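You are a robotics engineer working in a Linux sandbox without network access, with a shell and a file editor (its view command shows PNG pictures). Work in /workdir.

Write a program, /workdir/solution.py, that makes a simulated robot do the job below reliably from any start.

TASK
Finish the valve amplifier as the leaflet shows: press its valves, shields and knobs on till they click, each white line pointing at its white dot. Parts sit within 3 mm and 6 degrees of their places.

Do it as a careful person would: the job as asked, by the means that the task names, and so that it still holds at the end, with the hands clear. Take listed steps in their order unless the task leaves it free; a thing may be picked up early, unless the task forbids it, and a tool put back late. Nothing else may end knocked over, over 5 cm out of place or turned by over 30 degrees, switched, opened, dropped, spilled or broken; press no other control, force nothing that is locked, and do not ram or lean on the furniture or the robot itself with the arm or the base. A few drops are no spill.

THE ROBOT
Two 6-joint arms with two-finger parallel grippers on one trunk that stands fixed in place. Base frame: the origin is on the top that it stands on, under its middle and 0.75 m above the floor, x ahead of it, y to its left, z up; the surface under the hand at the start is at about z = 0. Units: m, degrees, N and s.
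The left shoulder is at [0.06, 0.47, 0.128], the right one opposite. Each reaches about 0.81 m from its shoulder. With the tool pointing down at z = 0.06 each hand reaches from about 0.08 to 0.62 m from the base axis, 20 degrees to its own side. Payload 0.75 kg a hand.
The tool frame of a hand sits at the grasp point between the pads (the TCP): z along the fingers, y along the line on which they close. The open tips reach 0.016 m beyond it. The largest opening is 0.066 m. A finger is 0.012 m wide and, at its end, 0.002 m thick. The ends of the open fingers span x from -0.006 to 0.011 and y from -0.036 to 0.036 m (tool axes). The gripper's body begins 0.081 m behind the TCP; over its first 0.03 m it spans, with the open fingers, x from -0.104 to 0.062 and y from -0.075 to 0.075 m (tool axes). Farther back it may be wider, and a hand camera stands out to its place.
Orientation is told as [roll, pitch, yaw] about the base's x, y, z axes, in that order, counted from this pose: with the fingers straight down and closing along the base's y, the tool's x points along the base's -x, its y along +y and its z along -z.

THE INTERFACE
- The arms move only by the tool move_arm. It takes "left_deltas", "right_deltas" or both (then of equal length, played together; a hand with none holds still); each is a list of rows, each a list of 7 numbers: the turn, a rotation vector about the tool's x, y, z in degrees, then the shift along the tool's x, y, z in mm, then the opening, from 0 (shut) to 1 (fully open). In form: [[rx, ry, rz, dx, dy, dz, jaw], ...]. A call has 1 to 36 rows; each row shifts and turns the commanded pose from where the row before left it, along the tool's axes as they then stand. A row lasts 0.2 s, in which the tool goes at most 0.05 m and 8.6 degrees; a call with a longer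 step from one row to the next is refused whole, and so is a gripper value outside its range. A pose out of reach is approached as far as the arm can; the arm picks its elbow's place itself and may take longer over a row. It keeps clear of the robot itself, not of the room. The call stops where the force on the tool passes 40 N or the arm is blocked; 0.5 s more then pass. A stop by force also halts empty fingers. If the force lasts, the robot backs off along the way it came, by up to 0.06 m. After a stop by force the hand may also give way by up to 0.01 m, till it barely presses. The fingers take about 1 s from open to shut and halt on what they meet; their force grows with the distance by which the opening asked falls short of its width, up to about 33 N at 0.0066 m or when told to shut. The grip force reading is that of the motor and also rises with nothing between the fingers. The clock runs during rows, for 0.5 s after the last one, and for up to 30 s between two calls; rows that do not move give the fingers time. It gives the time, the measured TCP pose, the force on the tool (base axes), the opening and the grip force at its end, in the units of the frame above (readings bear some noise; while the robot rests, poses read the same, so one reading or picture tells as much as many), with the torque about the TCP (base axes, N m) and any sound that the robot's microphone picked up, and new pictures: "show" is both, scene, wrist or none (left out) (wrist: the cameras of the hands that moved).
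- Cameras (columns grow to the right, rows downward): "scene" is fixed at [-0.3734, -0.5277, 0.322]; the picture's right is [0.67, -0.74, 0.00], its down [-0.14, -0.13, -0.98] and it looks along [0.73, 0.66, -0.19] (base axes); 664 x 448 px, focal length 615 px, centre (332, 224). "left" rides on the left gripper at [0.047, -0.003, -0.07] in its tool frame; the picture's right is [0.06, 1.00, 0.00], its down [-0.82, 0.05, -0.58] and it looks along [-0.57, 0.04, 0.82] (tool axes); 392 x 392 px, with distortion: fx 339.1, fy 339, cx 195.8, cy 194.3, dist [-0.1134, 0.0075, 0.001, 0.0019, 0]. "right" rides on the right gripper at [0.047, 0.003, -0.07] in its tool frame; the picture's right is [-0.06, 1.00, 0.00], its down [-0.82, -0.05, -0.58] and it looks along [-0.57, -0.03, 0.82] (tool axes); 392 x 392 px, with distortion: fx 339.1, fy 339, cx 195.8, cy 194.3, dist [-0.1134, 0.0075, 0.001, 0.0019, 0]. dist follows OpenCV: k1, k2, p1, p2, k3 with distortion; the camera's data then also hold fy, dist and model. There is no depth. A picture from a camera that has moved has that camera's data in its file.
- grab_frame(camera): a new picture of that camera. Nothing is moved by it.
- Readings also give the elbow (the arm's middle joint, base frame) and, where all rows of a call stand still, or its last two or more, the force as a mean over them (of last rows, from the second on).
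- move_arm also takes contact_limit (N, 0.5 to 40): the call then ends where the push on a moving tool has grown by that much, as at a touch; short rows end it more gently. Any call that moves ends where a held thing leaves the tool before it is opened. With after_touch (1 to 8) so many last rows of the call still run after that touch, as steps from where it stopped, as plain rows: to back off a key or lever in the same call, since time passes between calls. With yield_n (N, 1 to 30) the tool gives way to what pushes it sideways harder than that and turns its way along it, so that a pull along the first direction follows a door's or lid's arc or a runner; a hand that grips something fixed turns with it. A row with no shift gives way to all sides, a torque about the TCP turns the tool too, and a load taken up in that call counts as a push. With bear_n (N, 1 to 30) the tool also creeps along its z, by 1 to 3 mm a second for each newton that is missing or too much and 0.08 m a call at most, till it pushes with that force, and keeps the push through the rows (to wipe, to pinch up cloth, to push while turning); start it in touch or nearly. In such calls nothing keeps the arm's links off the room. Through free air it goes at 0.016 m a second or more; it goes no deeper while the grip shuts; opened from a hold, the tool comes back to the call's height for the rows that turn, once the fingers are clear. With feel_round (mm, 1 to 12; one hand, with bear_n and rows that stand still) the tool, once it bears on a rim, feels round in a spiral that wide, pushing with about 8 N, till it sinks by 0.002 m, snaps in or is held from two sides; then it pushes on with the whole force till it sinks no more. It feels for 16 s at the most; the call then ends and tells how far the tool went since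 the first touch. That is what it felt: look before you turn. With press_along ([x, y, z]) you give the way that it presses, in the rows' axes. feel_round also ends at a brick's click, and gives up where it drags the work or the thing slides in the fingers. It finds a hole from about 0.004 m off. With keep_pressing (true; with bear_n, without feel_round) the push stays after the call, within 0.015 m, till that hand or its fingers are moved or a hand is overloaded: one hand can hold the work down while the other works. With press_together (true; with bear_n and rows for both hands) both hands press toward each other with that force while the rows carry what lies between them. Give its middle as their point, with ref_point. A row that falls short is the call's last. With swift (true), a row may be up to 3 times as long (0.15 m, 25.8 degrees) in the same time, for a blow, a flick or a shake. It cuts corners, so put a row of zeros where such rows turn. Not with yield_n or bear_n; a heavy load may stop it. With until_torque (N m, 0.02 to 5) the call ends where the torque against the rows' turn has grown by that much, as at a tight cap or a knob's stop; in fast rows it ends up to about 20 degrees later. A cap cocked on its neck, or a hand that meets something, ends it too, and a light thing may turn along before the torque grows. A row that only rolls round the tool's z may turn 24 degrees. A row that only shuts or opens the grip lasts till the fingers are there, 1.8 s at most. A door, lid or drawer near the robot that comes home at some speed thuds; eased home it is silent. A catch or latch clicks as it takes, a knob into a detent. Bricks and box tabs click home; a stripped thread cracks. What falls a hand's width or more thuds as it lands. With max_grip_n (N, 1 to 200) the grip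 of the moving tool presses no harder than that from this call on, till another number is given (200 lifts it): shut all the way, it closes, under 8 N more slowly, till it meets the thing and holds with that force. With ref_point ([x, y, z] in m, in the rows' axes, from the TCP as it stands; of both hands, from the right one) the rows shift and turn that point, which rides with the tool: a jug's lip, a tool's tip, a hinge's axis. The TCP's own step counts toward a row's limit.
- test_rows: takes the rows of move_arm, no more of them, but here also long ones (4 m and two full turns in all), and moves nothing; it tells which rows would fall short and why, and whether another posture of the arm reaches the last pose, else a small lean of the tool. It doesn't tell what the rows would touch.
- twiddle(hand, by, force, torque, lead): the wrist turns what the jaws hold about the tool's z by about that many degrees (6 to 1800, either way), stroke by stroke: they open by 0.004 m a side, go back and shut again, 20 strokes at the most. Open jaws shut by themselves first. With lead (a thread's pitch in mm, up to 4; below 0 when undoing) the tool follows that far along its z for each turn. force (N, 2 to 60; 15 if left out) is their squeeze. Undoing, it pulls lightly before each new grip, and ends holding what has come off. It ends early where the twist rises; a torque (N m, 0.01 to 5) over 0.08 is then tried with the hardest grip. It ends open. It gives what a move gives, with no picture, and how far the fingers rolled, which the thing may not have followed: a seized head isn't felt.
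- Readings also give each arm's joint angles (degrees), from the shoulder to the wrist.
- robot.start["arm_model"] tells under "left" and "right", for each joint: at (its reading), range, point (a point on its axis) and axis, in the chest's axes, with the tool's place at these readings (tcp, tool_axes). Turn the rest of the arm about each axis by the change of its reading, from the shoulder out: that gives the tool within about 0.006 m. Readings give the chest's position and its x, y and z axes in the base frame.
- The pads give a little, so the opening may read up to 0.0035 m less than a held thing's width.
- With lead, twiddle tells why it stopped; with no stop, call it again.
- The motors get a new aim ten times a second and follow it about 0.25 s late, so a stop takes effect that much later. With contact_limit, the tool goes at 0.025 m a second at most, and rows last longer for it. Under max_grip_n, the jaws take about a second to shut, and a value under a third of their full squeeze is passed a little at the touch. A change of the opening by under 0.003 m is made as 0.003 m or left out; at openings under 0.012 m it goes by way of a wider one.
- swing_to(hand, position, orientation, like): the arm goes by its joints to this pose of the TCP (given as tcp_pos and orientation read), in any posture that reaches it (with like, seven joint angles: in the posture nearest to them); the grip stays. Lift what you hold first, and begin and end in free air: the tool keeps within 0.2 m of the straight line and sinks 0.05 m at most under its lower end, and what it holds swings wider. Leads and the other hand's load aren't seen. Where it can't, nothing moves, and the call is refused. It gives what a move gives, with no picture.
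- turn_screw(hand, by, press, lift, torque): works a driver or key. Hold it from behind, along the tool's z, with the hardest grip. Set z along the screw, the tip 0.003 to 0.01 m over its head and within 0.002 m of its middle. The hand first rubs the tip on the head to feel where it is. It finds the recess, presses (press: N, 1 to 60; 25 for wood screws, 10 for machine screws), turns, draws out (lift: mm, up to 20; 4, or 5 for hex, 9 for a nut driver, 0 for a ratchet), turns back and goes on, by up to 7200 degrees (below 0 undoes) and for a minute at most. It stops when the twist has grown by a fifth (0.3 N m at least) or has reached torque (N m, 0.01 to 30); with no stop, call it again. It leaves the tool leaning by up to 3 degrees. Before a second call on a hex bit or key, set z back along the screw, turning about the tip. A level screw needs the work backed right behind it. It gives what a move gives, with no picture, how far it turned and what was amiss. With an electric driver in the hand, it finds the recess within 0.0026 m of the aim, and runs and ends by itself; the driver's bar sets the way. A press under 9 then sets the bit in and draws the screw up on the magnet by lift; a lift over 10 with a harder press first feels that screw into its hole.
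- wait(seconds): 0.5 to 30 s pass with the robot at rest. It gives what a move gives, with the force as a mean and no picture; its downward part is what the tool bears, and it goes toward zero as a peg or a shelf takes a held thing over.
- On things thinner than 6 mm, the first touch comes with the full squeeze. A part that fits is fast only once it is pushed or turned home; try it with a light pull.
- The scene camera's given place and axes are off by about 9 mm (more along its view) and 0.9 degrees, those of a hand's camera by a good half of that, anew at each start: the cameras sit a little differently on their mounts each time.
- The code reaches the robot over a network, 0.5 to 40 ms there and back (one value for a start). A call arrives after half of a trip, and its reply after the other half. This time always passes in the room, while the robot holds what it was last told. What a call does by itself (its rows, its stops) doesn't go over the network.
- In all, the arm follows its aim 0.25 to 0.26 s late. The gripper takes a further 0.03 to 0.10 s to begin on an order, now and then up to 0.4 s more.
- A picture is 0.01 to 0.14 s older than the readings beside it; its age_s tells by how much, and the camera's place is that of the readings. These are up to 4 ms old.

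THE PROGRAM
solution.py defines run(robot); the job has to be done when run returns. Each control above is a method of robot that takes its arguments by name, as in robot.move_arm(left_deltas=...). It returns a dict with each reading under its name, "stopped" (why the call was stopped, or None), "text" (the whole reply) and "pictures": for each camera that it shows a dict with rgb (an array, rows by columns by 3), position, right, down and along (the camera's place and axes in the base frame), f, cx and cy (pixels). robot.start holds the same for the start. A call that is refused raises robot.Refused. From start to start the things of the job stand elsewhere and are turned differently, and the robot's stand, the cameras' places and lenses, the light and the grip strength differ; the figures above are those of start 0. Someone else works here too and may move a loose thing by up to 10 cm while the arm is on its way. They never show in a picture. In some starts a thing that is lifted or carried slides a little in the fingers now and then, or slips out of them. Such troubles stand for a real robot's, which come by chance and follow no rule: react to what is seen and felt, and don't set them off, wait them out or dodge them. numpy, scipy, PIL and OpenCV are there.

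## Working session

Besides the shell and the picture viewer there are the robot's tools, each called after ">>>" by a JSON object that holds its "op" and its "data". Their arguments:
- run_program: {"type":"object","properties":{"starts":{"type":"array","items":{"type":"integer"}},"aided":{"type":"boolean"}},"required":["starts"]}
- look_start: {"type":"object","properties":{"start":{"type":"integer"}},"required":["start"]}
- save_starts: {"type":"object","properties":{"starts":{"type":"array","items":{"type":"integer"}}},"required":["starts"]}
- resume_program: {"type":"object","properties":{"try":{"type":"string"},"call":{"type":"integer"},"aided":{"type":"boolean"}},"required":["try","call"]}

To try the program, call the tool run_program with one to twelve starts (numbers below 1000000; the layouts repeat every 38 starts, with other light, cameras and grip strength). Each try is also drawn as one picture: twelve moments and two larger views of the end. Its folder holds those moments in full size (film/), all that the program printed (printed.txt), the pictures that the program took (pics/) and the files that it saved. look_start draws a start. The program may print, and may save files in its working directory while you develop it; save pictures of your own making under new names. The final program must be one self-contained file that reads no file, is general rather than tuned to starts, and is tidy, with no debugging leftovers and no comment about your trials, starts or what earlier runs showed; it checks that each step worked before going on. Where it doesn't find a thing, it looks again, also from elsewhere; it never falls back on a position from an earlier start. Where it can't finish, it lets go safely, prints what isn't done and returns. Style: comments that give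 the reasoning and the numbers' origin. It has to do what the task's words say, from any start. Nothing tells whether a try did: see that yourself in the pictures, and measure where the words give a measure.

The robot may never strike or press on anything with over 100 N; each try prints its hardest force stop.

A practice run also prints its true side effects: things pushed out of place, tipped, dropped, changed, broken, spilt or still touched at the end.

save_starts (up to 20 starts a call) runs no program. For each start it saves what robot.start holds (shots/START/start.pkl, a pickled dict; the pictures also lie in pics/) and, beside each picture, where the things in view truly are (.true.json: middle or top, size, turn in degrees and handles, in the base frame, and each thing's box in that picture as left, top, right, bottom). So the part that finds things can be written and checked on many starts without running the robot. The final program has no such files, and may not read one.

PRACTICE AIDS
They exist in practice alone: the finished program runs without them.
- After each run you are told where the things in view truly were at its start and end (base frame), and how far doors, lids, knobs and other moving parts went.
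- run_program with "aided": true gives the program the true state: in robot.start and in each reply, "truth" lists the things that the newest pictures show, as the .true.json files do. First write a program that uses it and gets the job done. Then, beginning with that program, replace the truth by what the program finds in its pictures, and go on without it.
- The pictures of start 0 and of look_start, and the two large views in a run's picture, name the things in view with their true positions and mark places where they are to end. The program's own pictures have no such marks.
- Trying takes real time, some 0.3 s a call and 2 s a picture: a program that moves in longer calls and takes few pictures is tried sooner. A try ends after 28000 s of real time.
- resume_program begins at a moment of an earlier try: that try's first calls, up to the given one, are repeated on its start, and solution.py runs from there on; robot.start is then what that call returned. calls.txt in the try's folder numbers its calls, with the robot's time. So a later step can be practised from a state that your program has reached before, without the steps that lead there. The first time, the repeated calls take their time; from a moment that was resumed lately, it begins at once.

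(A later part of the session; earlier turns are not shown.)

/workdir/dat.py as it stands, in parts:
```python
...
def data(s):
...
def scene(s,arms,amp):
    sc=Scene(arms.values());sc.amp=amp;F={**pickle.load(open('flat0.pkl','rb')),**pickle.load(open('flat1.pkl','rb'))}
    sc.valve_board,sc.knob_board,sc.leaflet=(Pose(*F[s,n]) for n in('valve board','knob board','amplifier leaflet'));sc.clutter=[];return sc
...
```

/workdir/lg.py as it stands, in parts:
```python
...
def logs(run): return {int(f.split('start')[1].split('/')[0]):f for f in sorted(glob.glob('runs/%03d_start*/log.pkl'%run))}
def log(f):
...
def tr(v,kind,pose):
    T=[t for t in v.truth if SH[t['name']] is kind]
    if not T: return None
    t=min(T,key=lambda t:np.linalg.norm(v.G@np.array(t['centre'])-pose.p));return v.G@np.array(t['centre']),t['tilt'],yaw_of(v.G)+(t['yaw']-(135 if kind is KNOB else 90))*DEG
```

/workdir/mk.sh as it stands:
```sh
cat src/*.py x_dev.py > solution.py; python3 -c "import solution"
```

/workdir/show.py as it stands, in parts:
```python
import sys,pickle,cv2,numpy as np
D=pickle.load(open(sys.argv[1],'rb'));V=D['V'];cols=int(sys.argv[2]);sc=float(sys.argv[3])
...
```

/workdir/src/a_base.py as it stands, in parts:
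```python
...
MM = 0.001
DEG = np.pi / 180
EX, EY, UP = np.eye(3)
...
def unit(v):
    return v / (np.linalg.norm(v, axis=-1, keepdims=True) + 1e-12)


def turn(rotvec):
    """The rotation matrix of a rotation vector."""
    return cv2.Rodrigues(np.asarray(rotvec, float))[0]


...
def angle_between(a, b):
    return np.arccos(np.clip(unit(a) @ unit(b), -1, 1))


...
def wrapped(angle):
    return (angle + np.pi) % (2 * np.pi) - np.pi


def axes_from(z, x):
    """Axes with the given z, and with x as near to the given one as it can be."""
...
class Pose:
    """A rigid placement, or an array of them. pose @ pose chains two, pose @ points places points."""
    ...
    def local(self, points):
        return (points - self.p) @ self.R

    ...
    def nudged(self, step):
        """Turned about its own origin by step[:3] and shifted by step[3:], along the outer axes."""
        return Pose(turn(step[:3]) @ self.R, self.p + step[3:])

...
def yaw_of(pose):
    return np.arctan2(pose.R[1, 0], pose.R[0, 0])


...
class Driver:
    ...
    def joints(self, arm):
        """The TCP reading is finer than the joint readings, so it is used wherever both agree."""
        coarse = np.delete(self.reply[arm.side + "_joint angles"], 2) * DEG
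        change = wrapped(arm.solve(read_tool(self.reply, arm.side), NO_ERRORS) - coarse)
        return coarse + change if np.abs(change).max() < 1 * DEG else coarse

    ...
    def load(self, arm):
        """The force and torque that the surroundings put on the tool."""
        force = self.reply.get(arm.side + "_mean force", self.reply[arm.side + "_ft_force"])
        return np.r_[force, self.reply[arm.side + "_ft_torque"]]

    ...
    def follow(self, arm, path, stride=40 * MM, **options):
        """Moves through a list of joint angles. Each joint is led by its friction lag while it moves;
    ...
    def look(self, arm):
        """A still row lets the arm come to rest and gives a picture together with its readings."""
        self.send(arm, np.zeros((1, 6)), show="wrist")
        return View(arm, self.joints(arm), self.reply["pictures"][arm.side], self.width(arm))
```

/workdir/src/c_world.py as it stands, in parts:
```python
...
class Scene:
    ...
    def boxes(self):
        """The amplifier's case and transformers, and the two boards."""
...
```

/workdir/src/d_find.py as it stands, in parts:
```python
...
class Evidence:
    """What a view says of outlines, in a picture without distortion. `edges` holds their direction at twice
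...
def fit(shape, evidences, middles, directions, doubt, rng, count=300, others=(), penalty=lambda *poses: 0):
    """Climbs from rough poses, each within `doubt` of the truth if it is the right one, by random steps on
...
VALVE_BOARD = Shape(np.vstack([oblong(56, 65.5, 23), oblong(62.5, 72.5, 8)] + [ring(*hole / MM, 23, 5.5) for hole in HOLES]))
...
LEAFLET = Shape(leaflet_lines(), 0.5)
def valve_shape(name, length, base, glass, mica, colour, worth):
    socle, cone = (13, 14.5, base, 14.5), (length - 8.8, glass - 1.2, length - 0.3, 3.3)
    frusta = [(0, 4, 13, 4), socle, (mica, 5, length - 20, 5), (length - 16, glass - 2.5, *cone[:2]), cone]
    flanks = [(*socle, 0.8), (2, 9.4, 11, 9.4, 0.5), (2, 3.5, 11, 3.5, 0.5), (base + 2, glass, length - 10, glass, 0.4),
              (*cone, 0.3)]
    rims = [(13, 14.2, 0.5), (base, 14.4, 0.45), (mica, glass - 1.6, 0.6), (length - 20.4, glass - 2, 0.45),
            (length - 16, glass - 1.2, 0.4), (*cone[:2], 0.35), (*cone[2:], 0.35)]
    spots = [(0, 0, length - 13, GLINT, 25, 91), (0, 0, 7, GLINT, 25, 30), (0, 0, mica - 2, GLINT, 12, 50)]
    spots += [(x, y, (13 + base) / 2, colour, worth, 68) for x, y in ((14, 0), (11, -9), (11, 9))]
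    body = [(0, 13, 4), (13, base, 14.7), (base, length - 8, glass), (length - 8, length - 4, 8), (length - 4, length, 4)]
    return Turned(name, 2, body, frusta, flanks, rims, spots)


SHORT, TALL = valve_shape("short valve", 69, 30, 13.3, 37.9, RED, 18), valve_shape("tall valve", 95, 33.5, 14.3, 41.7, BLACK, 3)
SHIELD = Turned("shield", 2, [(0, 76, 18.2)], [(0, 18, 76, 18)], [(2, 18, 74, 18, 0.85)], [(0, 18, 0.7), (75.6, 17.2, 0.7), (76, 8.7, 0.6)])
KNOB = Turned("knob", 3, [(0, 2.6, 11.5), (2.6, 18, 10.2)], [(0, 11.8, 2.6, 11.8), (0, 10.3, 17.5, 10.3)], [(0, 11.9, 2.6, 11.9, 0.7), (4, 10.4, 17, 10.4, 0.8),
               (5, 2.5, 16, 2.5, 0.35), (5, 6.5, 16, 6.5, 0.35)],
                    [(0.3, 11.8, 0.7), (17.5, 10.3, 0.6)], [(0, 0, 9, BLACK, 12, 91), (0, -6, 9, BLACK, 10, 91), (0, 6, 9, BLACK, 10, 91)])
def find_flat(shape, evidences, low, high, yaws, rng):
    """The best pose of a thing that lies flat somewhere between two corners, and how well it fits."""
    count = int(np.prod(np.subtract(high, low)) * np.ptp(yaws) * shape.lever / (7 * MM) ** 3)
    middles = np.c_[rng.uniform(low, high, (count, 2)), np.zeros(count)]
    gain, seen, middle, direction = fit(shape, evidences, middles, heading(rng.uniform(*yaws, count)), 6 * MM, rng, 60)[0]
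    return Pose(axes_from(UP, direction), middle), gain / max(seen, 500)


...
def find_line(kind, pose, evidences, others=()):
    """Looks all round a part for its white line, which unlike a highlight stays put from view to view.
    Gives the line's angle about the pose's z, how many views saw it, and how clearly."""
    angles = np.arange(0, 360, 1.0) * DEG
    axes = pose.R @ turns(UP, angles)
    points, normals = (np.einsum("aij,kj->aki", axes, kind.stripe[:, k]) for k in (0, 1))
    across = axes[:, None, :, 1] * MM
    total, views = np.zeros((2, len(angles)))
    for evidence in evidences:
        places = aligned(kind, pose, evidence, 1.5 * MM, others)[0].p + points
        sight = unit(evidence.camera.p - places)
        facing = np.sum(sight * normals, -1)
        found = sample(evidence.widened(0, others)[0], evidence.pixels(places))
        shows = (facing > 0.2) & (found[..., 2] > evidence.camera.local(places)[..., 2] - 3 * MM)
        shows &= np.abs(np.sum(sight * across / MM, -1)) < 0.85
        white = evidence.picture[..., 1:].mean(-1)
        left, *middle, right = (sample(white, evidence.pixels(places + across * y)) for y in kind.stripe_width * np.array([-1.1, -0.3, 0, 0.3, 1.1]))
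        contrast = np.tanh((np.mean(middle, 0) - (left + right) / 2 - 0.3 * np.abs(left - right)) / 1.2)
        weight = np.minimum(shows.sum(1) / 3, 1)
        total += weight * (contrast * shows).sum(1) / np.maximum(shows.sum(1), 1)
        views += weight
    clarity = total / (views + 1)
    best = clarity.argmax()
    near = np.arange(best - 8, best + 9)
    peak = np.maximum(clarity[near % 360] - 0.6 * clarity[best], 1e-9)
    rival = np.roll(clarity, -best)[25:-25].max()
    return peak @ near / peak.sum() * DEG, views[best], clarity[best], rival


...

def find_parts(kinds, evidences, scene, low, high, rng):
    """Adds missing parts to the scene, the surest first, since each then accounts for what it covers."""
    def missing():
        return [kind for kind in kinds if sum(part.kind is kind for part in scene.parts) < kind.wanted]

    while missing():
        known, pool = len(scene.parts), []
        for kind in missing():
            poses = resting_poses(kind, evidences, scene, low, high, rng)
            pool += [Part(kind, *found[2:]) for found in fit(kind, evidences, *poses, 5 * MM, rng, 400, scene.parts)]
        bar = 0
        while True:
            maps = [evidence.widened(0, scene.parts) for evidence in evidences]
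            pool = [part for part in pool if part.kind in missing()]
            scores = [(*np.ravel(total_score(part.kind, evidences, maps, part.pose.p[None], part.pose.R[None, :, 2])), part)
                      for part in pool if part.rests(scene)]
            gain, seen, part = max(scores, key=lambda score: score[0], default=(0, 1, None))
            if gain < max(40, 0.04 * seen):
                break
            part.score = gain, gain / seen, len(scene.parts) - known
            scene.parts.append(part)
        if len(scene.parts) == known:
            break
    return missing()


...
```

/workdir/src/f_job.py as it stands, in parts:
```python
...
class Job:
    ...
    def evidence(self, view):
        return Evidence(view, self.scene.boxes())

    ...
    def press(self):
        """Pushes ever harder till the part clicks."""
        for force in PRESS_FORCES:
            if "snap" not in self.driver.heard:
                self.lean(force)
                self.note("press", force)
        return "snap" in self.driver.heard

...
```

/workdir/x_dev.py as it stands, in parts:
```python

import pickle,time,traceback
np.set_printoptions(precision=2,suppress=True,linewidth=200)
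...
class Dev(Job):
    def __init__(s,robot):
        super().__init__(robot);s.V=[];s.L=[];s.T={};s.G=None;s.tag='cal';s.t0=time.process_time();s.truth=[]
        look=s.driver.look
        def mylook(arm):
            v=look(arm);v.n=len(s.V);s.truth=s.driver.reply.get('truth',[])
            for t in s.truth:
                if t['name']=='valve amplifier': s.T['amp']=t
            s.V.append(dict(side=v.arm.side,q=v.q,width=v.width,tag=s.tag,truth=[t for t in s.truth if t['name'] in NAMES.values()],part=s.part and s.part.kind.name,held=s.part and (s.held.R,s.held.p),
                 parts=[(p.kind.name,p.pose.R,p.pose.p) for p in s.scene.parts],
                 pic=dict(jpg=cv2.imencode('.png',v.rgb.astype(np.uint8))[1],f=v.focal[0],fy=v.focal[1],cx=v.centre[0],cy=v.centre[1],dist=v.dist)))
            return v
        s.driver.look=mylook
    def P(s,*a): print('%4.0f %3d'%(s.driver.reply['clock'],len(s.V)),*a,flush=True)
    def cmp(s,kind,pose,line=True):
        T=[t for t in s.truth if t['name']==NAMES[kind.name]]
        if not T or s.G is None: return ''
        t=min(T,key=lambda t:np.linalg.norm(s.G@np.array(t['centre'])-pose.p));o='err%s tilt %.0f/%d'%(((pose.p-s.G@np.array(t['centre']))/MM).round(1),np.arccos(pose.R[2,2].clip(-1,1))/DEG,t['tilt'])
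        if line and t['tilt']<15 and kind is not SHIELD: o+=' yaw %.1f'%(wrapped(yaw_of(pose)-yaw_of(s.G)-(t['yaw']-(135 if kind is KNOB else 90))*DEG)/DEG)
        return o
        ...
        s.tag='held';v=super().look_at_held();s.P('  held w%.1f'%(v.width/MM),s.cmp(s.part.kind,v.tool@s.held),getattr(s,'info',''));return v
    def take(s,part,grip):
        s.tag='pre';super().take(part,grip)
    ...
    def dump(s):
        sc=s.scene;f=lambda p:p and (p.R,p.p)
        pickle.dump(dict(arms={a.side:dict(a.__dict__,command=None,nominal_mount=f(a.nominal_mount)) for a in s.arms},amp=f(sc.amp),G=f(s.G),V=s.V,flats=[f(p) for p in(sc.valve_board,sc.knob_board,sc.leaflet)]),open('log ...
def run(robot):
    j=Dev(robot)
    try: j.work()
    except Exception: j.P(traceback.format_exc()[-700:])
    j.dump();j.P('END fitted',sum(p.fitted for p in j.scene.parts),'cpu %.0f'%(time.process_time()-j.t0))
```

```bash
cd /workdir; cat > ed.py <<'E'
def sub(f,a,b,n=1):
    f='/workdir/src/'+[x for x in __import__('os').listdir('/workdir/src') if x.startswith(f)][0] if len(f)==1 else f
    s=open(f).read();assert s.count(a)>=1,(f,a);assert n==0 or s.count(a)==1,('many',f,a);open(f,'w').write(s.replace(a,b))
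def cut(f,a,b,new):
    f='/workdir/src/'+[x for x in __import__('os').listdir('/workdir/src') if x.startswith(f)][0] if len(f)==1 else f
    s=open(f).read();i=s.index(a);j=s.index(b,i+1) if b else len(s);open(f,'w').write(s[:i]+new+s[j:])
E
python3 - <<'E'
from ed import *
sub('d','(length - 8.8, glass - 1.2, length - 0.3, 3.3)','(length - 11, glass - 1.8, length - 0.1, 3.8)')
sub('d','''[(13, 14.2, 0.5), (base, 14.4, 0.45), (mica, glass - 1.6, 0.6), (length - 20.4, glass - 2, 0.45),
            (length - 16, glass - 1.2, 0.4),''','''[(13.3, 14.5, 0.6), (base, 14.6, 0.5), (mica, glass - 1.7, 0.7), (length - 21.2, glass - 2.3, 0.45),
            (length - 16.2, glass - 1.2, 0.45),''')
sub('d','69, 30, 13.3','69, 29.7, 13.3');sub('d','95, 33.5, 14.3','95, 33.2, 14.3')
sub('d','''    near = np.arange(best - 8, best + 9)
    peak = np.maximum(clarity[near % 360] - 0.6 * clarity[best], 1e-9)''','''    near = np.arange(best - 16, best + 17)
    peak = np.maximum(clarity[near % 360] - 0.4 * clarity[best], 1e-9)''')
sub('d','''def find_parts(''','''def fit_held(kind, held, evidence, rng):
    """Where a part is in the hand, given where it was. It can slide and swing between the pads, but hardly
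    leave their middle."""
    tool = evidence.view.tool

    def penalty(middles, directions):
        shift, lean = (tool.local(middles) - held.p) / MM, (directions @ tool.R - held.R[:, 2]) / DEG
        loose = np.sqrt(1 + shift[:, 0] ** 2 + shift[:, 2] ** 2 + (lean[:, 0] ** 2 + lean[:, 2] ** 2) / 2)
        return PW * loose + 10 * (tool.local(middles)[:, 1] / MM) ** 2 + 3 * (directions @ tool.R[:, 1] / DEG) ** 2

    spread = rng.uniform(0, 1, (1500, 1)) * [1, 0, 1]
    middles = held.p + rng.normal(0, 7 * MM, spread.shape) * spread
    directions = unit(held.R[:, 2] + rng.normal(0, 12 * DEG, spread.shape) * spread)
    gain, seen, middle, axis = fit(kind, [evidence], tool @ middles, directions @ tool.R.T, 1.4 * MM, rng, 40, penalty=penalty)[0]
    return Pose(axes_from(axis @ tool.R, held.R[:, 0]), tool.local(middle)), gain / (seen + 100)


PW = 6


def find_parts(''')
E
cat > t12.py <<'E'
import sys
exec(open('lg.py').read())
F=logs(int(sys.argv[1]));rng=np.random.default_rng(0);R={}
for s in F:
    arms,sc,V=log(F[s])
    for v in V:
        if v.tag!='held': continue
        k=v.kind;e=Evidence(v,[]);t0=time.time();h,q=fit_held(k,v.held,e,rng);dt=time.time()-t0
        bad=v.held.nudged(np.array([0,rng.choice([-5,5])*DEG,0,rng.choice([-3,3])*MM,0,rng.choice([-3,3])*MM]));h2,_=fit_held(k,bad,e,rng)
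        t=tr(v,k,v.tool@h);d=(h.p-v.held.p)/MM;L=''
        if k is not SHIELD and t[1]<10:
            p=v.tool@h;an,nv,cl,rv=find_line(k,p,[e]);L='line %.2f/%.2f err %.1f'%(cl,rv,wrapped(yaw_of(p@Pose(turn(UP*an)))-t[2])/DEG)
        f=lambda h:np.linalg.norm(((v.tool@h).p-t[0])[:2])/MM
        print(s,v.n,k.name[:3],'p%.0f'%(angle_between(h.R[:,2],-UP)/DEG),'q%.2f'%q,'d',d.round(1),'%.1f'%(angle_between(h.R[:,2],v.held.R[:,2])/DEG),'| again %.1f %.1f'%(np.linalg.norm(h.p-h2.p)/MM,angle_between(h.R[:,2],h2.R[:,2])/DEG),'| err %.1f>%.1f'%(f(v.held),f(h)),L)
E
export OMP_NUM_THREADS=1 OPENBLAS_NUM_THREADS=1; time python3 t12.py 24
```

```text
25 57 sho p2 q0.13 d [-1.3 -0.3 -4.5] 3.9 | again 0.7 0.6 | err 2.4>0.7 line 0.16/0.08 err 0.1
25 58 sho p7 q0.13 d [ 0.4  0.2 -1.4] 0.8 | again 4.1 2.1 | err 1.2>1.5 line 0.00/0.00 err 5.8
25 65 sho p1 q0.14 d [-1.7  0.1 -2.9] 1.7 | again 0.1 0.3 | err 2.1>0.4 line 0.20/0.11 err 1.1
25 66 sho p5 q0.12 d [  0.9  -0.1 -12.1] 5.0 | again 9.7 6.4 | err 0.4>1.2 line 0.00/0.00 err -0.9
25 73 tal p2 q0.19 d [-0.3  0.  -1.8] 1.5 | again 0.0 0.0 | err 2.0>1.8 line 0.11/0.00 err -1.6
25 74 tal p1 q0.20 d [-0.1  0.  -1.1] 0.9 | again 0.2 0.4 | err 0.2>0.3 line 0.34/0.01 err 1.6
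25 81 tal p2 q0.17 d [-0.2  0.3 -3.7] 2.2 | again 0.2 0.1 | err 2.2>2.1 line 0.15/0.00 err 0.3
25 82 tal p2 q0.18 d [-0.1  0.4 -5.1] 1.9 | again 2.9 1.2 | err 0.2>0.4 line 0.09/0.00 err 0.2
37 59 sho p2 q0.13 d [ 0.8 -0.3 -4.1] 2.3 | again 0.5 0.2 | err 0.7>1.4 line 0.34/0.00 err -2.3
37 60 sho p1 q0.17 d [-0.1  0.1 -1.2] 0.7 | again 7.4 3.3 | err 0.8>0.7 line 0.29/0.03 err 0.3
37 67 sho p7 q0.17 d [ 1.5 -0.3 -0.5] 7.3 | again 0.8 0.2 | err 3.1>1.7 line 0.28/0.00 err -0.9
37 68 sho p3 q0.17 d [ 3.6  0.1 -5. ] 3.0 | again 1.4 1.7 | err 2.8>1.4 line 0.23/0.00 err -0.4
37 75 tal p4 q0.15 d [ 0.5  0.2 -1.9] 4.2 | again 6.3 6.7 | err 0.2>0.8 line 0.31/0.01 err -0.7
37 76 tal p4 q0.15 d [ 0.5  0.3 -1.9] 4.1 | again 0.3 0.3 | err 0.4>0.9 line 0.33/0.00 err -0.3
37 83 tal p58 q0.14 d [ 0.6  0.1 -0.7] 0.8 | again 0.5 0.2 | err 0.3>0.9 
37 84 tal p57 q0.12 d [ 3.9  0.3 -4.1] 1.9 | again 0.1 0.1 | err 0.8>2.3 line 0.00/0.00 err -135.7
37 91 tal p9 q0.27 d [ 0.2  0.1 -0.3] 0.5 | again 2.8 0.8 | err 0.4>0.3 line 0.32/0.00 err 0.2
37 92 tal p8 q0.21 d [ 0.8  0.2 -1.7] 0.8 | again 2.3 0.6 | err 1.0>0.6 line 0.30/0.00 err 2.5
37 99 shi p16 q0.19 d [ 1.2 -0.  -0.3] 0.1 | again 0.4 0.0 | err 1.9>1.1 
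37 100 shi p15 q0.19 d [ 0.5 -0.1  0.6] 1.8 | again 0.0 0.0 | err 0.4>0.5 
37 107 shi p44 q0.26 d [-0.8 -0.1 -1.8] 7.4 | again 0.1 0.2 | err 0.7>1.2 
37 108 shi p45 q0.22 d [-0.4 -0.2 -2.1] 7.2 | again 0.1 0.4 | err 0.5>1.4 
37 115 shi p5 q0.25 d [0.5 0.3 0.3] 1.1 | again 1.5 1.2 | err 0.6>0.5 
37 116 shi p5 q0.25 d [0.4 0.3 0.6] 1.2 | again 0.3 0.3 | err 0.7>0.7 
37 126 kno p8 q0.36 d [ 0.3 -0.2  0. ] 3.1 | again 0.2 0.6 | err 1.3>0.9 line 0.43/0.01 err -2.2
37 127 kno p9 q0.32 d [ 0.5 -0.3 -0.6] 2.7 | again 1.4 1.1 | err 0.3>0.6 line 0.42/0.01 err -2.6
37 134 kno p3 q0.20 d [ 0.6  0.6 -1.3] 1.5 | again 3.2 5.6 | err 0.6>1.0 line 0.40/0.01 err 3.6
37 135 kno p4 q0.10 d [ 0.4  0.6 -0.5] 2.3 | again 4.0 6.6 | err 1.1>1.3 line 0.36/0.02 err 2.8
37 142 kno p3 q0.26 d [ 0.7  0.  -0.9] 2.8 | again 1.2 1.2 | err 0.8>0.2 line 0.32/0.00 err -0.1
37 143 kno p3 q0.05 d [ 0.3 -0.4 -0.7] 2.5 | again 0.1 0.2 | err 1.2>0.8 line 0.32/0.06 err -3.2
4 57 sho p7 q0.13 d [  2.4  -0.  -11.9] 2.8 | again 10.6 7.1 | err 1.1>2.2 line 0.13/0.03 err 0.6
4 58 sho p3 q0.14 d [-1.  -0.1 -3.9] 6.1 | again 0.4 0.8 | err 0.3>1.1 line 0.20/0.00 err -1.5
4 65 sho p2 q0.18 d [-0.5 -0.1 -5.7] 1.9 | again 0.6 0.6 | err 1.4>1.1 line 0.13/0.12 err 39.0
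4 66 sho p3 q0.18 d [ 0.1 -0.5 -4.9] 3.0 | again 3.0 2.5 | err 0.6>1.1 line 0.17/0.00 err -1.1
4 73 tal p1 q0.09 d [ 0.1 -0.  -0. ] 0.6 | again 12.1 0.1 | err 1.1>1.2 line 0.26/0.00 err -1.8
4 74 tal p0 q0.17 d [ 0.1  0.  -0.8] 0.6 | again 0.4 0.1 | err 1.0>1.1 line 0.28/0.00 err 0.3
4 81 tal p1 q0.23 d [ 0.2  0.6 -3.1] 1.5 | again 0.6 0.2 | err 0.7>0.7 line 0.23/0.00 err 0.1
4 82 tal p3 q0.16 d [-0.6  0.  -2.1] 2.8 | again 1.5 1.0 | err 1.3>1.1 line 0.16/0.00 err 0.5
4 89 shi p16 q0.26 d [0.2 0.3 0.2] 1.4 | again 1.4 0.4 | err 2.8>2.4 
4 90 shi p16 q0.23 d [ 1.3  0.3 -1.2] 1.3 | again 0.1 0.2 | err 0.8>1.1 
4 97 shi p23 q0.18 d [ 0.2  0.2 -0.4] 1.2 | again 0.2 0.0 | err 1.8>2.0 
4 98 shi p23 q0.25 d [ 1.   0.3 -1.1] 0.9 | again 0.1 0.4 | err 0.8>2.2 
4 105 shi p3 q0.18 d [-0.1 -0.2  0.5] 1.8 | again 3.4 3.1 | err 0.7>0.9 
4 106 shi p3 q0.17 d [ 2.8  0.  -2.1] 1.9 | again 2.2 1.7 | err 1.0>3.6 
4 121 kno p7 q0.33 d [-0.5  0.3 -0.5] 2.4 | again 4.7 5.5 | err 2.3>1.7 line 0.41/0.01 err -0.7
4 122 kno p8 q0.27 d [-0.3  0.3 -0.9] 2.2 | again 0.2 1.2 | err 0.9>1.0 line 0.39/-0.00 err 0.3
4 129 kno p90 q0.41 d [-0.2  0.1 -0.4] 1.2 | again 0.1 0.3 | err 2.5>2.4 
4 130 kno p90 q0.33 d [-0.1  0.  -0.3] 1.1 | again 1.4 0.7 | err 1.6>1.6 
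4 137 kno p32 q0.17 d [ 0.9  0.2 -0.2] 6.4 | again 2.2 1.6 | err 2.6>3.3 
4 138 kno p32 q0.14 d [0.9 0.6 0.3] 6.2 | again 3.3 0.5 | err 1.5>2.0 line 0.38/0.00 err -0.3
4 145 kno p3 q0.27 d [ 1.2 -0.1 -2. ] 2.7 | again 0.4 7.4 | err 1.4>2.6 line 0.34/0.03 err 7.2
4 146 kno p3 q0.26 d [-0.2 -0.4 -0.2] 2.9 | again 1.0 1.2 | err 0.7>0.5 line 0.36/0.01 err 3.3
real	0m21.369s
user	0m16.632s
sys	0m1.391s
```

```bash
cd /workdir; python3 - <<'E'
from ed import *
sub('x_dev.py','''        s.driver.look=mylook
    def P(s,*a): print('%4.0f %3d'%(s.driver.reply['clock'],len(s.V)),*a,flush=True)''','''        s.driver.look=mylook;s.M=[];follow=s.driver.follow;s.f=open('log.txt','w')
        def myfollow(arm,path,**o):
            q0=s.driver.joints(arm);tr=arm.trim.copy();t0=s.driver.reply['clock'];ok=follow(arm,path,**o)
            s.M.append(dict(side=arm.side,q0=q0,path=np.array(path),trim=tr,q1=s.driver.joints(arm),ok=ok,t0=t0,t1=s.driver.reply['clock'],who=sys._getframe(1).f_code.co_name,who2=sys._getframe(2).f_code.co_name,F=s.driver.load(arm),held=s.part is not None));return ok
        s.driver.follow=myfollow
    def P(s,*a): print('%4.0f %3d'%(s.driver.reply['clock'],len(s.V)),*a,flush=True,file=s.f)''')
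sub('x_dev.py','import pickle,','import sys,pickle,')
sub('x_dev.py','V=s.V,','V=s.V,M=s.M,')
sub('x_dev.py',"""j.dump();j.P('END fitted',sum(p.fitted for p in j.scene.parts),'cpu %.0f'%(time.process_time()-j.t0))""","""j.dump();print('END fitted',sum(p.fitted for p in j.scene.parts),'cpu %.0f'%(time.process_time()-j.t0))""")
sub('x_dev.py',"""    def take(s""","""    def press(s):
        s.tag='in';v=s.driver.look(s.arm);s.acc.append('['+s.cmp(s.part.kind,v.tool@s.held)+']');r=super().press()
        s.tag='pressed';v=s.driver.look(s.arm);s.acc.append('['+s.cmp(s.part.kind,v.tool@s.held)+']');return r
    def withdraw(s,*a):
        if s.part: s.tag='closed';v=s.driver.look(s.arm);s.P('  closed',s.cmp(s.part.kind,v.tool@s.held))
        super().withdraw(*a)
    def take(s""")
E
sh mk.sh
```

```text
(no output)
```

>>> {"op": "run_program", "data": {"starts": [0,3,9,11,26,31], "aided": true}}

```text
start 0: the simulator could not run this start; take another

start 3: the program ran to its end; ended at 831 s after 329 calls; force stops 0; side effects: none; picture: runs/025_start3/film.png
truly, at the start (base frame, m): valve amplifier middle [0.345, 0.069, 0.051], turned -87.0 degrees; short valve middle [0.26, 0.296, 0.045], turned -90.0 degrees; short valve middle [0.26, 0.234, 0.045], turned -90.0 degrees; tall valve middle [0.354, 0.359, 0.015], turned 82.0 degrees; tall valve middle [0.33, 0.234, 0.058], turned -90.0 degrees; valve shield middle [0.348, -0.112, 0.046], turned -81.0 degrees; valve shield middle [0.321, -0.174, 0.027], turned -58.0 degrees; pointer knob middle [0.244, -0.123, 0.017], turned -81.0 degrees; pointer knob middle [0.286, -0.069, 0.011], turned -7.0 degrees; pointer knob middle [0.24, -0.202, 0.017], turned -161.0 degrees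; valve board middle [0.295, 0.265, 0.012], turned -90.0 degrees; knob board middle [0.304, -0.153, 0.004], turned -81.0 degrees; amplifier leaflet middle [0.584, -0.002, 0.133], turned -97.0 degrees; orange t-shirt middle [0.385, 0.519, 0.034], its own corners (two of the hem, then the upper outer ends) [[0.464, 0.523, 0.001], [0.394, 0.511, 0.001], [0.331, 0.614, 0.001], [0.438, 0.457, 0.001]], the middle of its top edge [0.304, 0.531, 0.01], 17% lying open; red plug middle [0.262, -0.291, 0.007], turned 90.0 degrees; red plug middle [0.262, -0.333, 0.007], turned 90.0 degrees
truly, at the end (base frame, m): valve amplifier middle [0.345, 0.069, 0.051], turned -87.0 degrees; short valve middle [0.342, 0.094, 0.086], turned -90.0 degrees; short valve middle [0.339, 0.144, 0.086], turned -89.0 degrees; tall valve middle [0.347, -0.006, 0.099], turned -83.0 degrees; tall valve middle [0.345, 0.043, 0.099], turned -79.0 degrees; valve shield middle [0.348, -0.112, 0.046], turned -81.0 degrees; valve shield middle [0.321, -0.174, 0.027], turned -58.0 degrees; pointer knob middle [0.244, -0.123, 0.017], turned -81.0 degrees; pointer knob middle [0.286, -0.069, 0.011], turned -7.0 degrees; pointer knob middle [0.24, -0.202, 0.017], turned -161.0 degrees; knob board middle [0.304, -0.153, 0.004], turned -81.0 degrees; red plug middle [0.262, -0.291, 0.007], turned 90.0 degrees; red patch lead middle [0.391, -0.312, 0.003]; red plug middle [0.262, -0.333, 0.007], turned 90.0 degrees; amplifier leaflet middle [0.584, -0.002, 0.133], turned -97.0 degrees; green plug middle [0.262, -0.374, 0.007], turned 90.0 degrees
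truly, parts that move: synthesizer tune knob turns from 0 (shut) to 270 (open) degrees: 135 at the start, 135 to 135 on the way, 135 at the end; synthesizer speed knob turns from 0 (shut) to 270 (open) degrees: 135 at the start, 135 to 135 on the way, 135 at the end
END fitted 4 cpu 198

start 9: the simulator could not run this start; take another

start 11: the program did not end by itself; ended at 327 s after 116 calls; force stops 0; side effects: none; picture: runs/025_start11/film.png
truly, at the start (base frame, m): valve amplifier middle [0.276, 0.06, 0.051], turned 13.0 degrees; short valve middle [0.244, 0.377, 0.015], turned 13.0 degrees; short valve middle [0.269, 0.241, 0.045], turned -87.0 degrees; tall valve middle [0.335, 0.306, 0.058], turned -87.0 degrees; tall valve middle [0.338, 0.244, 0.058], turned -87.0 degrees; valve shield middle [0.407, -0.143, 0.019], turned 154.0 degrees; valve shield middle [0.263, -0.2, 0.027], turned 140.0 degrees; pointer knob middle [0.209, -0.155, 0.017], turned 56.0 degrees; pointer knob middle [0.265, -0.095, 0.017], turned -164.0 degrees; pointer knob middle [0.207, -0.202, 0.017], turned -165.0 degrees; valve board middle [0.302, 0.273, 0.012], turned -87.0 degrees; amplifier leaflet middle [0.55, -0.015, 0.133], turned -97.0 degrees; knob board middle [0.26, -0.149, 0.004], turned -101.0 degrees; red plug middle [0.262, -0.291, 0.007], turned 90.0 degrees; red patch lead middle [0.392, -0.312, 0.003]; orange t-shirt middle [0.384, 0.519, 0.034], its own corners (two of the hem, then the upper outer ends) [[0.464, 0.523, 0.001], [0.393, 0.511, 0.001], [0.331, 0.614, 0.001], [0.438, 0.458, 0.001]], the middle of its top edge [0.304, 0.531, 0.01], 17% lying open
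truly, at the end (base frame, m): valve amplifier middle [0.276, 0.06, 0.051], turned 13.0 degrees; short valve middle [0.244, 0.377, 0.015], turned 13.0 degrees; short valve middle [0.269, 0.241, 0.045], turned -87.0 degrees; tall valve middle [0.335, 0.306, 0.058], turned -87.0 degrees; tall valve middle [0.338, 0.244, 0.058], turned -87.0 degrees; valve shield middle [0.407, -0.143, 0.019], turned 154.0 degrees; valve shield middle [0.263, -0.2, 0.027], turned 140.0 degrees; pointer knob middle [0.209, -0.155, 0.017], turned 56.0 degrees; pointer knob middle [0.265, -0.095, 0.017], turned -164.0 degrees; pointer knob middle [0.207, -0.202, 0.017], turned -165.0 degrees; synthesizer tune knob middle [0.358, -0.496, 0.064], turned to 135.0 degrees (shut 0.0, open 270.0); synthesizer speed knob middle [0.358, -0.552, 0.064], turned to 135.0 degrees (shut 0.0, open 270.0); synthesizer decay knob middle [0.358, -0.608, 0.064], turned to 135.0 degrees (shut 0.0, open 270.0); orange t-shirt middle [0.384, 0.519, 0.034], its own corners (two of the hem, then the upper outer ends) [[0.464, 0.523, 0.001], [0.393, 0.511, 0.001], [0.331, 0.614, 0.001], [0.438, 0.458, 0.001]], the middle of its top edge [0.304, 0.531, 0.01], 17% lying open; patch synthesizer middle [0.302, -0.58, 0.029], turned -90.0 degrees; green plug middle [0.262, -0.416, 0.007], turned 90.0 degrees
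truly, parts that move: synthesizer tune knob turns from 0 (shut) to 270 (open) degrees: 135 at the start, 135 to 135 on the way, 135 at the end; synthesizer speed knob turns from 0 (shut) to 270 (open) degrees: 135 at the start, 135 to 135 on the way, 135 at the end; synthesizer decay knob turns from 0 (shut) to 270 (open) degrees: 135 at the start, 135 to 135 on the way, 135 at the end

start 26: the simulator could not run this start; take another

start 31: the program ran to its end; ended at 437 s after 160 calls; force stops 0; side effects: none; picture: runs/025_start31/film.png
truly, at the start (base frame, m): valve amplifier middle [0.301, 0.107, 0.051], turned -16.0 degrees; short valve middle [0.266, 0.421, 0.015], turned -4.0 degrees; short valve middle [0.262, 0.284, 0.045], turned -90.0 degrees; tall valve middle [0.333, 0.345, 0.058], turned -90.0 degrees; tall valve middle [0.332, 0.283, 0.058], turned -90.0 degrees; valve shield middle [0.361, -0.074, 0.026], turned -137.0 degrees; valve shield middle [0.308, -0.149, 0.026], turned 110.0 degrees; pointer knob middle [0.254, -0.065, 0.017], turned 109.0 degrees; pointer knob middle [0.289, -0.126, 0.017], turned -85.0 degrees; pointer knob middle [0.235, -0.157, 0.017], turned -80.0 degrees; knob board middle [0.301, -0.125, 0.004], turned -85.0 degrees; valve board middle [0.298, 0.314, 0.012], turned -90.0 degrees; red plug middle [0.262, -0.241, 0.007], turned 90.0 degrees; amplifier leaflet middle [0.554, 0.052, 0.133], turned -91.0 degrees; red plug middle [0.262, -0.283, 0.007], turned 90.0 degrees; red patch lead middle [0.392, -0.262, 0.003]
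truly, at the end (base frame, m): valve amplifier middle [0.301, 0.107, 0.051], turned -16.0 degrees; short valve middle [0.266, 0.421, 0.015], turned -4.0 degrees; short valve middle [0.228, 0.125, 0.086], turned -15.0 degrees; tall valve middle [0.332, 0.345, 0.058], turned -91.0 degrees; tall valve middle [0.332, 0.283, 0.058], turned -91.0 degrees; valve shield middle [0.361, -0.074, 0.026], turned -137.0 degrees; valve shield middle [0.308, -0.149, 0.026], turned 110.0 degrees; pointer knob middle [0.254, -0.065, 0.017], turned 109.0 degrees; pointer knob middle [0.289, -0.126, 0.017], turned -85.0 degrees; valve board middle [0.297, 0.315, 0.012], turned -91.0 degrees; orange t-shirt middle [0.384, 0.569, 0.034], its own corners (two of the hem, then the upper outer ends) [[0.464, 0.573, 0.001], [0.393, 0.561, 0.001], [0.331, 0.664, 0.001], [0.438, 0.508, 0.001]], the middle of its top edge [0.304, 0.581, 0.01], 17% lying open; synthesizer tune knob middle [0.358, -0.446, 0.064], turned to 135.0 degrees (shut 0.0, open 270.0); synthesizer speed knob middle [0.358, -0.502, 0.064], turned to 135.0 degrees (shut 0.0, open 270.0); synthesizer decay knob middle [0.358, -0.558, 0.064], turned to 135.0 degrees (shut 0.0, open 270.0); patch synthesizer middle [0.302, -0.53, 0.029], turned -90.0 degrees; synthesizer level knob middle [0.358, -0.614, 0.064], turned to 135.0 degrees (shut 0.0, open 270.0)
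truly, parts that move: synthesizer tune knob turns from 0 (shut) to 270 (open) degrees: 135 at the start, 135 to 135 on the way, 135 at the end; synthesizer speed knob turns from 0 (shut) to 270 (open) degrees: 135 at the start, 135 to 135 on the way, 135 at the end; synthesizer decay knob turns from 0 (shut) to 270 (open) degrees: 135 at the start, 135 to 135 on the way, 135 at the end; synthesizer level knob turns from 0 (shut) to 270 (open) degrees: 135 at the start, 135 to 135 on the way, 135 at the end
END fitted 1 cpu 155
```

```bash
cd /workdir; ls runs | tail -7; cat runs/025_start11/printed.txt | tail -3; ls runs/025_start11; dmesg 2>/dev/null | tail -5 | cut -c1-200; free -m; tail -n 12 runs/025_start3/log.txt;  tail -n 22 runs/025_start31/log.txt
```

```text
024_start4
025_start0
025_start11
025_start26
025_start3
025_start31
025_start9
calls.txt
film
film.png
log.txt
pics
printed.txt
solution.py
               total        used        free      shared  buff/cache   available
Mem:            3984         311        3646          13         249        3673
Swap:              0           0           0
    if self.advance(kind, index):
       ~~~~~~~~~~~~^^^^^^^^^^^^^
  File "solution.py", line 1622, in advance
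    self.take(plan.part, plan.grip)
    ~~~~~~~~~^^^^^^^^^^^^^^^^^^^^^^
  File "solution.py", line 1691, in take
    s.tag='pre';super().take(part,grip)
                ~~~~~~~~~~~~^^^^^^^^^^^
  File "solution.py", line 1520, in take
    raise Setback(f"the fingers met something beside a {kind.name}")
<run_path>.Setback: the fingers met something beside a shield

 437  65 examine short valve [269. 421.  15.] n 3 q 0.00 flip 0 None err[ 2.6  0.2 -0.5] tilt 91/92
 437  65 ion.py", line 1711, in run
    try: j.work()
         ~~~~~~^^
  File "solution.py", line 1637, in work
    if self.advance(kind, index):
       ~~~~~~~~~~~~^^^^^^^^^^^^^
  File "solution.py", line 1613, in advance
    self.examine(part)
    ~~~~~~~~~~~~^^^^^^
  File "solution.py", line 1680, in examine
    try: super().examine(part)
         ~~~~~~~~~~~~~~~^^^^^^
  File "solution.py", line 1491, in examine
    view = self.view_of(self.arm, part.pose.p, (0.15, 0.22), (10, 62), merit)
  File "solution.py", line 1389, in view_of
    if self.go(arm, q):
       ~~~~~~~^^^^^^^^
  File "solution.py", line 1345, in go
    raise Setback("the arm was stopped")
<run_path>.Setback: the arm was stopped
```

```bash
cd /workdir; ls runs/025_start0 runs/025_start9; cat runs/025_start0/printed.txt runs/025_start9/printed.txt | tail; cat runs/025_start{0,9,11}/log.txt | cut -c1-100 | tail -5; cat > t13.py <<'E'
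import resource
exec(open('lg.py').read())
m=lambda t:print(t,resource.getrusage(0).ru_maxrss>>10,'MB %.0fs'%time.process_time())
m('start');arms,amp,V,P,T=data(0);sc=scene(0,arms,amp);V=[v for v in V if v.tag=='survey'];m('data');rng=np.random.default_rng(0)
E=[Evidence(v,sc.boxes()) for v in V];m('evid');y=amp.p[1]
find_flat(LEAFLET,E,(.48,y-.22),(.68,y+.22),(-2,-1.15),rng);m('leaf')
find_flat(VALVE_BOARD,E,(.12,y+.1),(.48,y+.4),(0,np.pi),rng);m('board')
find_parts((SHORT,TALL),E[:16],sc,(.08,y+.05),(.54,y+.45),rng);m('valves')
find_parts((SHIELD,KNOB),E[16:],sc,(.08,y-.42),(.54,y-.05),rng);m('rest')
E
export OMP_NUM_THREADS=1 OPENBLAS_NUM_THREADS=1; python3 t13.py; grep -v -e " amp " -e " pre " runs/025_start3/log.txt | sed -n 3,32p
```

```text
runs/025_start0:
log.txt
pics
printed.txt
solution.py

runs/025_start9:
log.txt
pics
printed.txt
solution.py
 173  19 cal [0.27 0.06 0.  ] cpu 16
 170  19 cal [0.33 0.06 0.  ] cpu 18
 169  19 cal [0.28 0.06 0.  ] cpu 18
start 94 MB 1s
data 346 MB 1s
evid 467 MB 6s
leaf 753 MB 21s
board 753 MB 31s
valves 753 MB 46s
rest 753 MB 66s
 357  55 examine short valve [261. 234.  45.] n 4 q 0.28 flip 424 [2.   0.34 0.03] err[ 0.2  0.4 -0.3] tilt 0/0 yaw 2.0
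 357  55 plan short valve left c0.0 r5.4 h40 b6 p-0 roll180 g5.4 > GOAL [340. 143.  86.] cpu 149
 383  57   closed err[-0.5  0.2 -0.5] tilt 0/0 yaw 2.0
 386  58   held w26.2 err[-0.7  0.3  1. ] tilt 0/0 yaw 1.9 
 392  59   held w26.1 err[-0.9  0.3  1. ] tilt 0/0 yaw 1.7 
 417  61    8:6.8 0:1.5 [err[-0.2  0.7  0.5] tilt 0/0 yaw 2.0] F14:15N F18:20N F22:23N F26:28N [err[-0.6 -0.1  0.3] tilt 0/0 yaw 2.0]
 418  62   put err[ 0.1 -0.2  0. ] tilt 0/0 yaw 2.0 FITTED
 444  66 examine short valve [261. 296.  44.] n 4 q 0.28 flip 350 [2.   0.2  0.01] err[ 0.   0.8 -0.7] tilt 0/0 yaw 2.4
 444  66 plan short valve left c0.0 r5.5 h51 b8 p-0 roll180 g8.0 > GOAL [343.  93.  86.] cpu 155
 468  68   closed err[-0.4 -0.  -0.7] tilt 0/0 yaw 2.4
 470  69   held w26.1 err[-0.3  0.1  0.2] tilt 0/0 yaw 2.5 
 478  70   held w26.1 err[0.4 0.2 0. ] tilt 0/0 yaw 2.9 
 497  72    8:8.1 0:0.6 [err[-0.4 -0.1 -0.3] tilt 0/0 yaw 3.0] F14:16N F18:19N F22:24N F26:24N [err[-0.3 -0.1 -0.5] tilt 0/0 yaw 3.0]
 498  73   put err[-0.3 -0.1  0. ] tilt 0/0 yaw 3.0 FITTED
 522  77 examine tall valve [331. 234.  58.] n 4 q 0.30 flip 521 [ 1.    0.37 -0.  ] err[-0.2  0.5  0. ] tilt 0/0 yaw -0.4
 522  77 plan tall valve left c0.0 r5.7 h54 b11 p0 roll180 g5.7 > GOAL [346.  42.  99.] cpu 164
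 545  79   closed err[-0.   0.3  0.3] tilt 0/0 yaw -0.4
 548  80   held w26.9 err[-0.1  0.1 -0.1] tilt 0/0 yaw -0.5 
 557  81   held w26.9 err[0.3 0.6 0.2] tilt 0/0 yaw -0.2 
 581  83    8:8.6 0:1.5 [err[0.1 0.2 0.5] tilt 0/0 yaw -6.9] F14:13N F18:16N F22:23N [err[-0.3  0.   0.2] tilt 0/0 yaw -7.9]
 582  84   put err[-0.6 -0.1  0. ] tilt 0/0 yaw -8.0 FITTED
 612  88 examine tall valve [355. 359.  16.] n 4 q 0.20 flip 474 None err[0.2 0.3 0.7] tilt 90/91
 612  88 plan tall valve left c6.7 r4.1 h78 b8 p-52 roll85 g4.9 > UP [331. 234.  57.] cpu 178
 639  90   closed err[-1.2  0.1  0.6] tilt 90/90
 642  91   held w26.9 err[-0.8  0.8  0.9] tilt 90/91 
 651  92   held w26.9 err[-0.  0.  2.] tilt 1/1 yaw 117.4 
 667  92    8:6.4 0:2.3
 668  93   put err[ 0.8  0.4 -0.5] tilt 0/0 
 698  97 examine tall valve [330. 234.  58.] n 4 q 0.26 flip 533 [ 2.    0.42 -0.  ] err[0.4 0.6 0.1] tilt 0/0 yaw -0.4
 698  97 plan tall valve left c0.1 r4.9 h76 b7 p-6 roll175 g5.1 > GOAL [349.  -7.  99.] cpu 186
```

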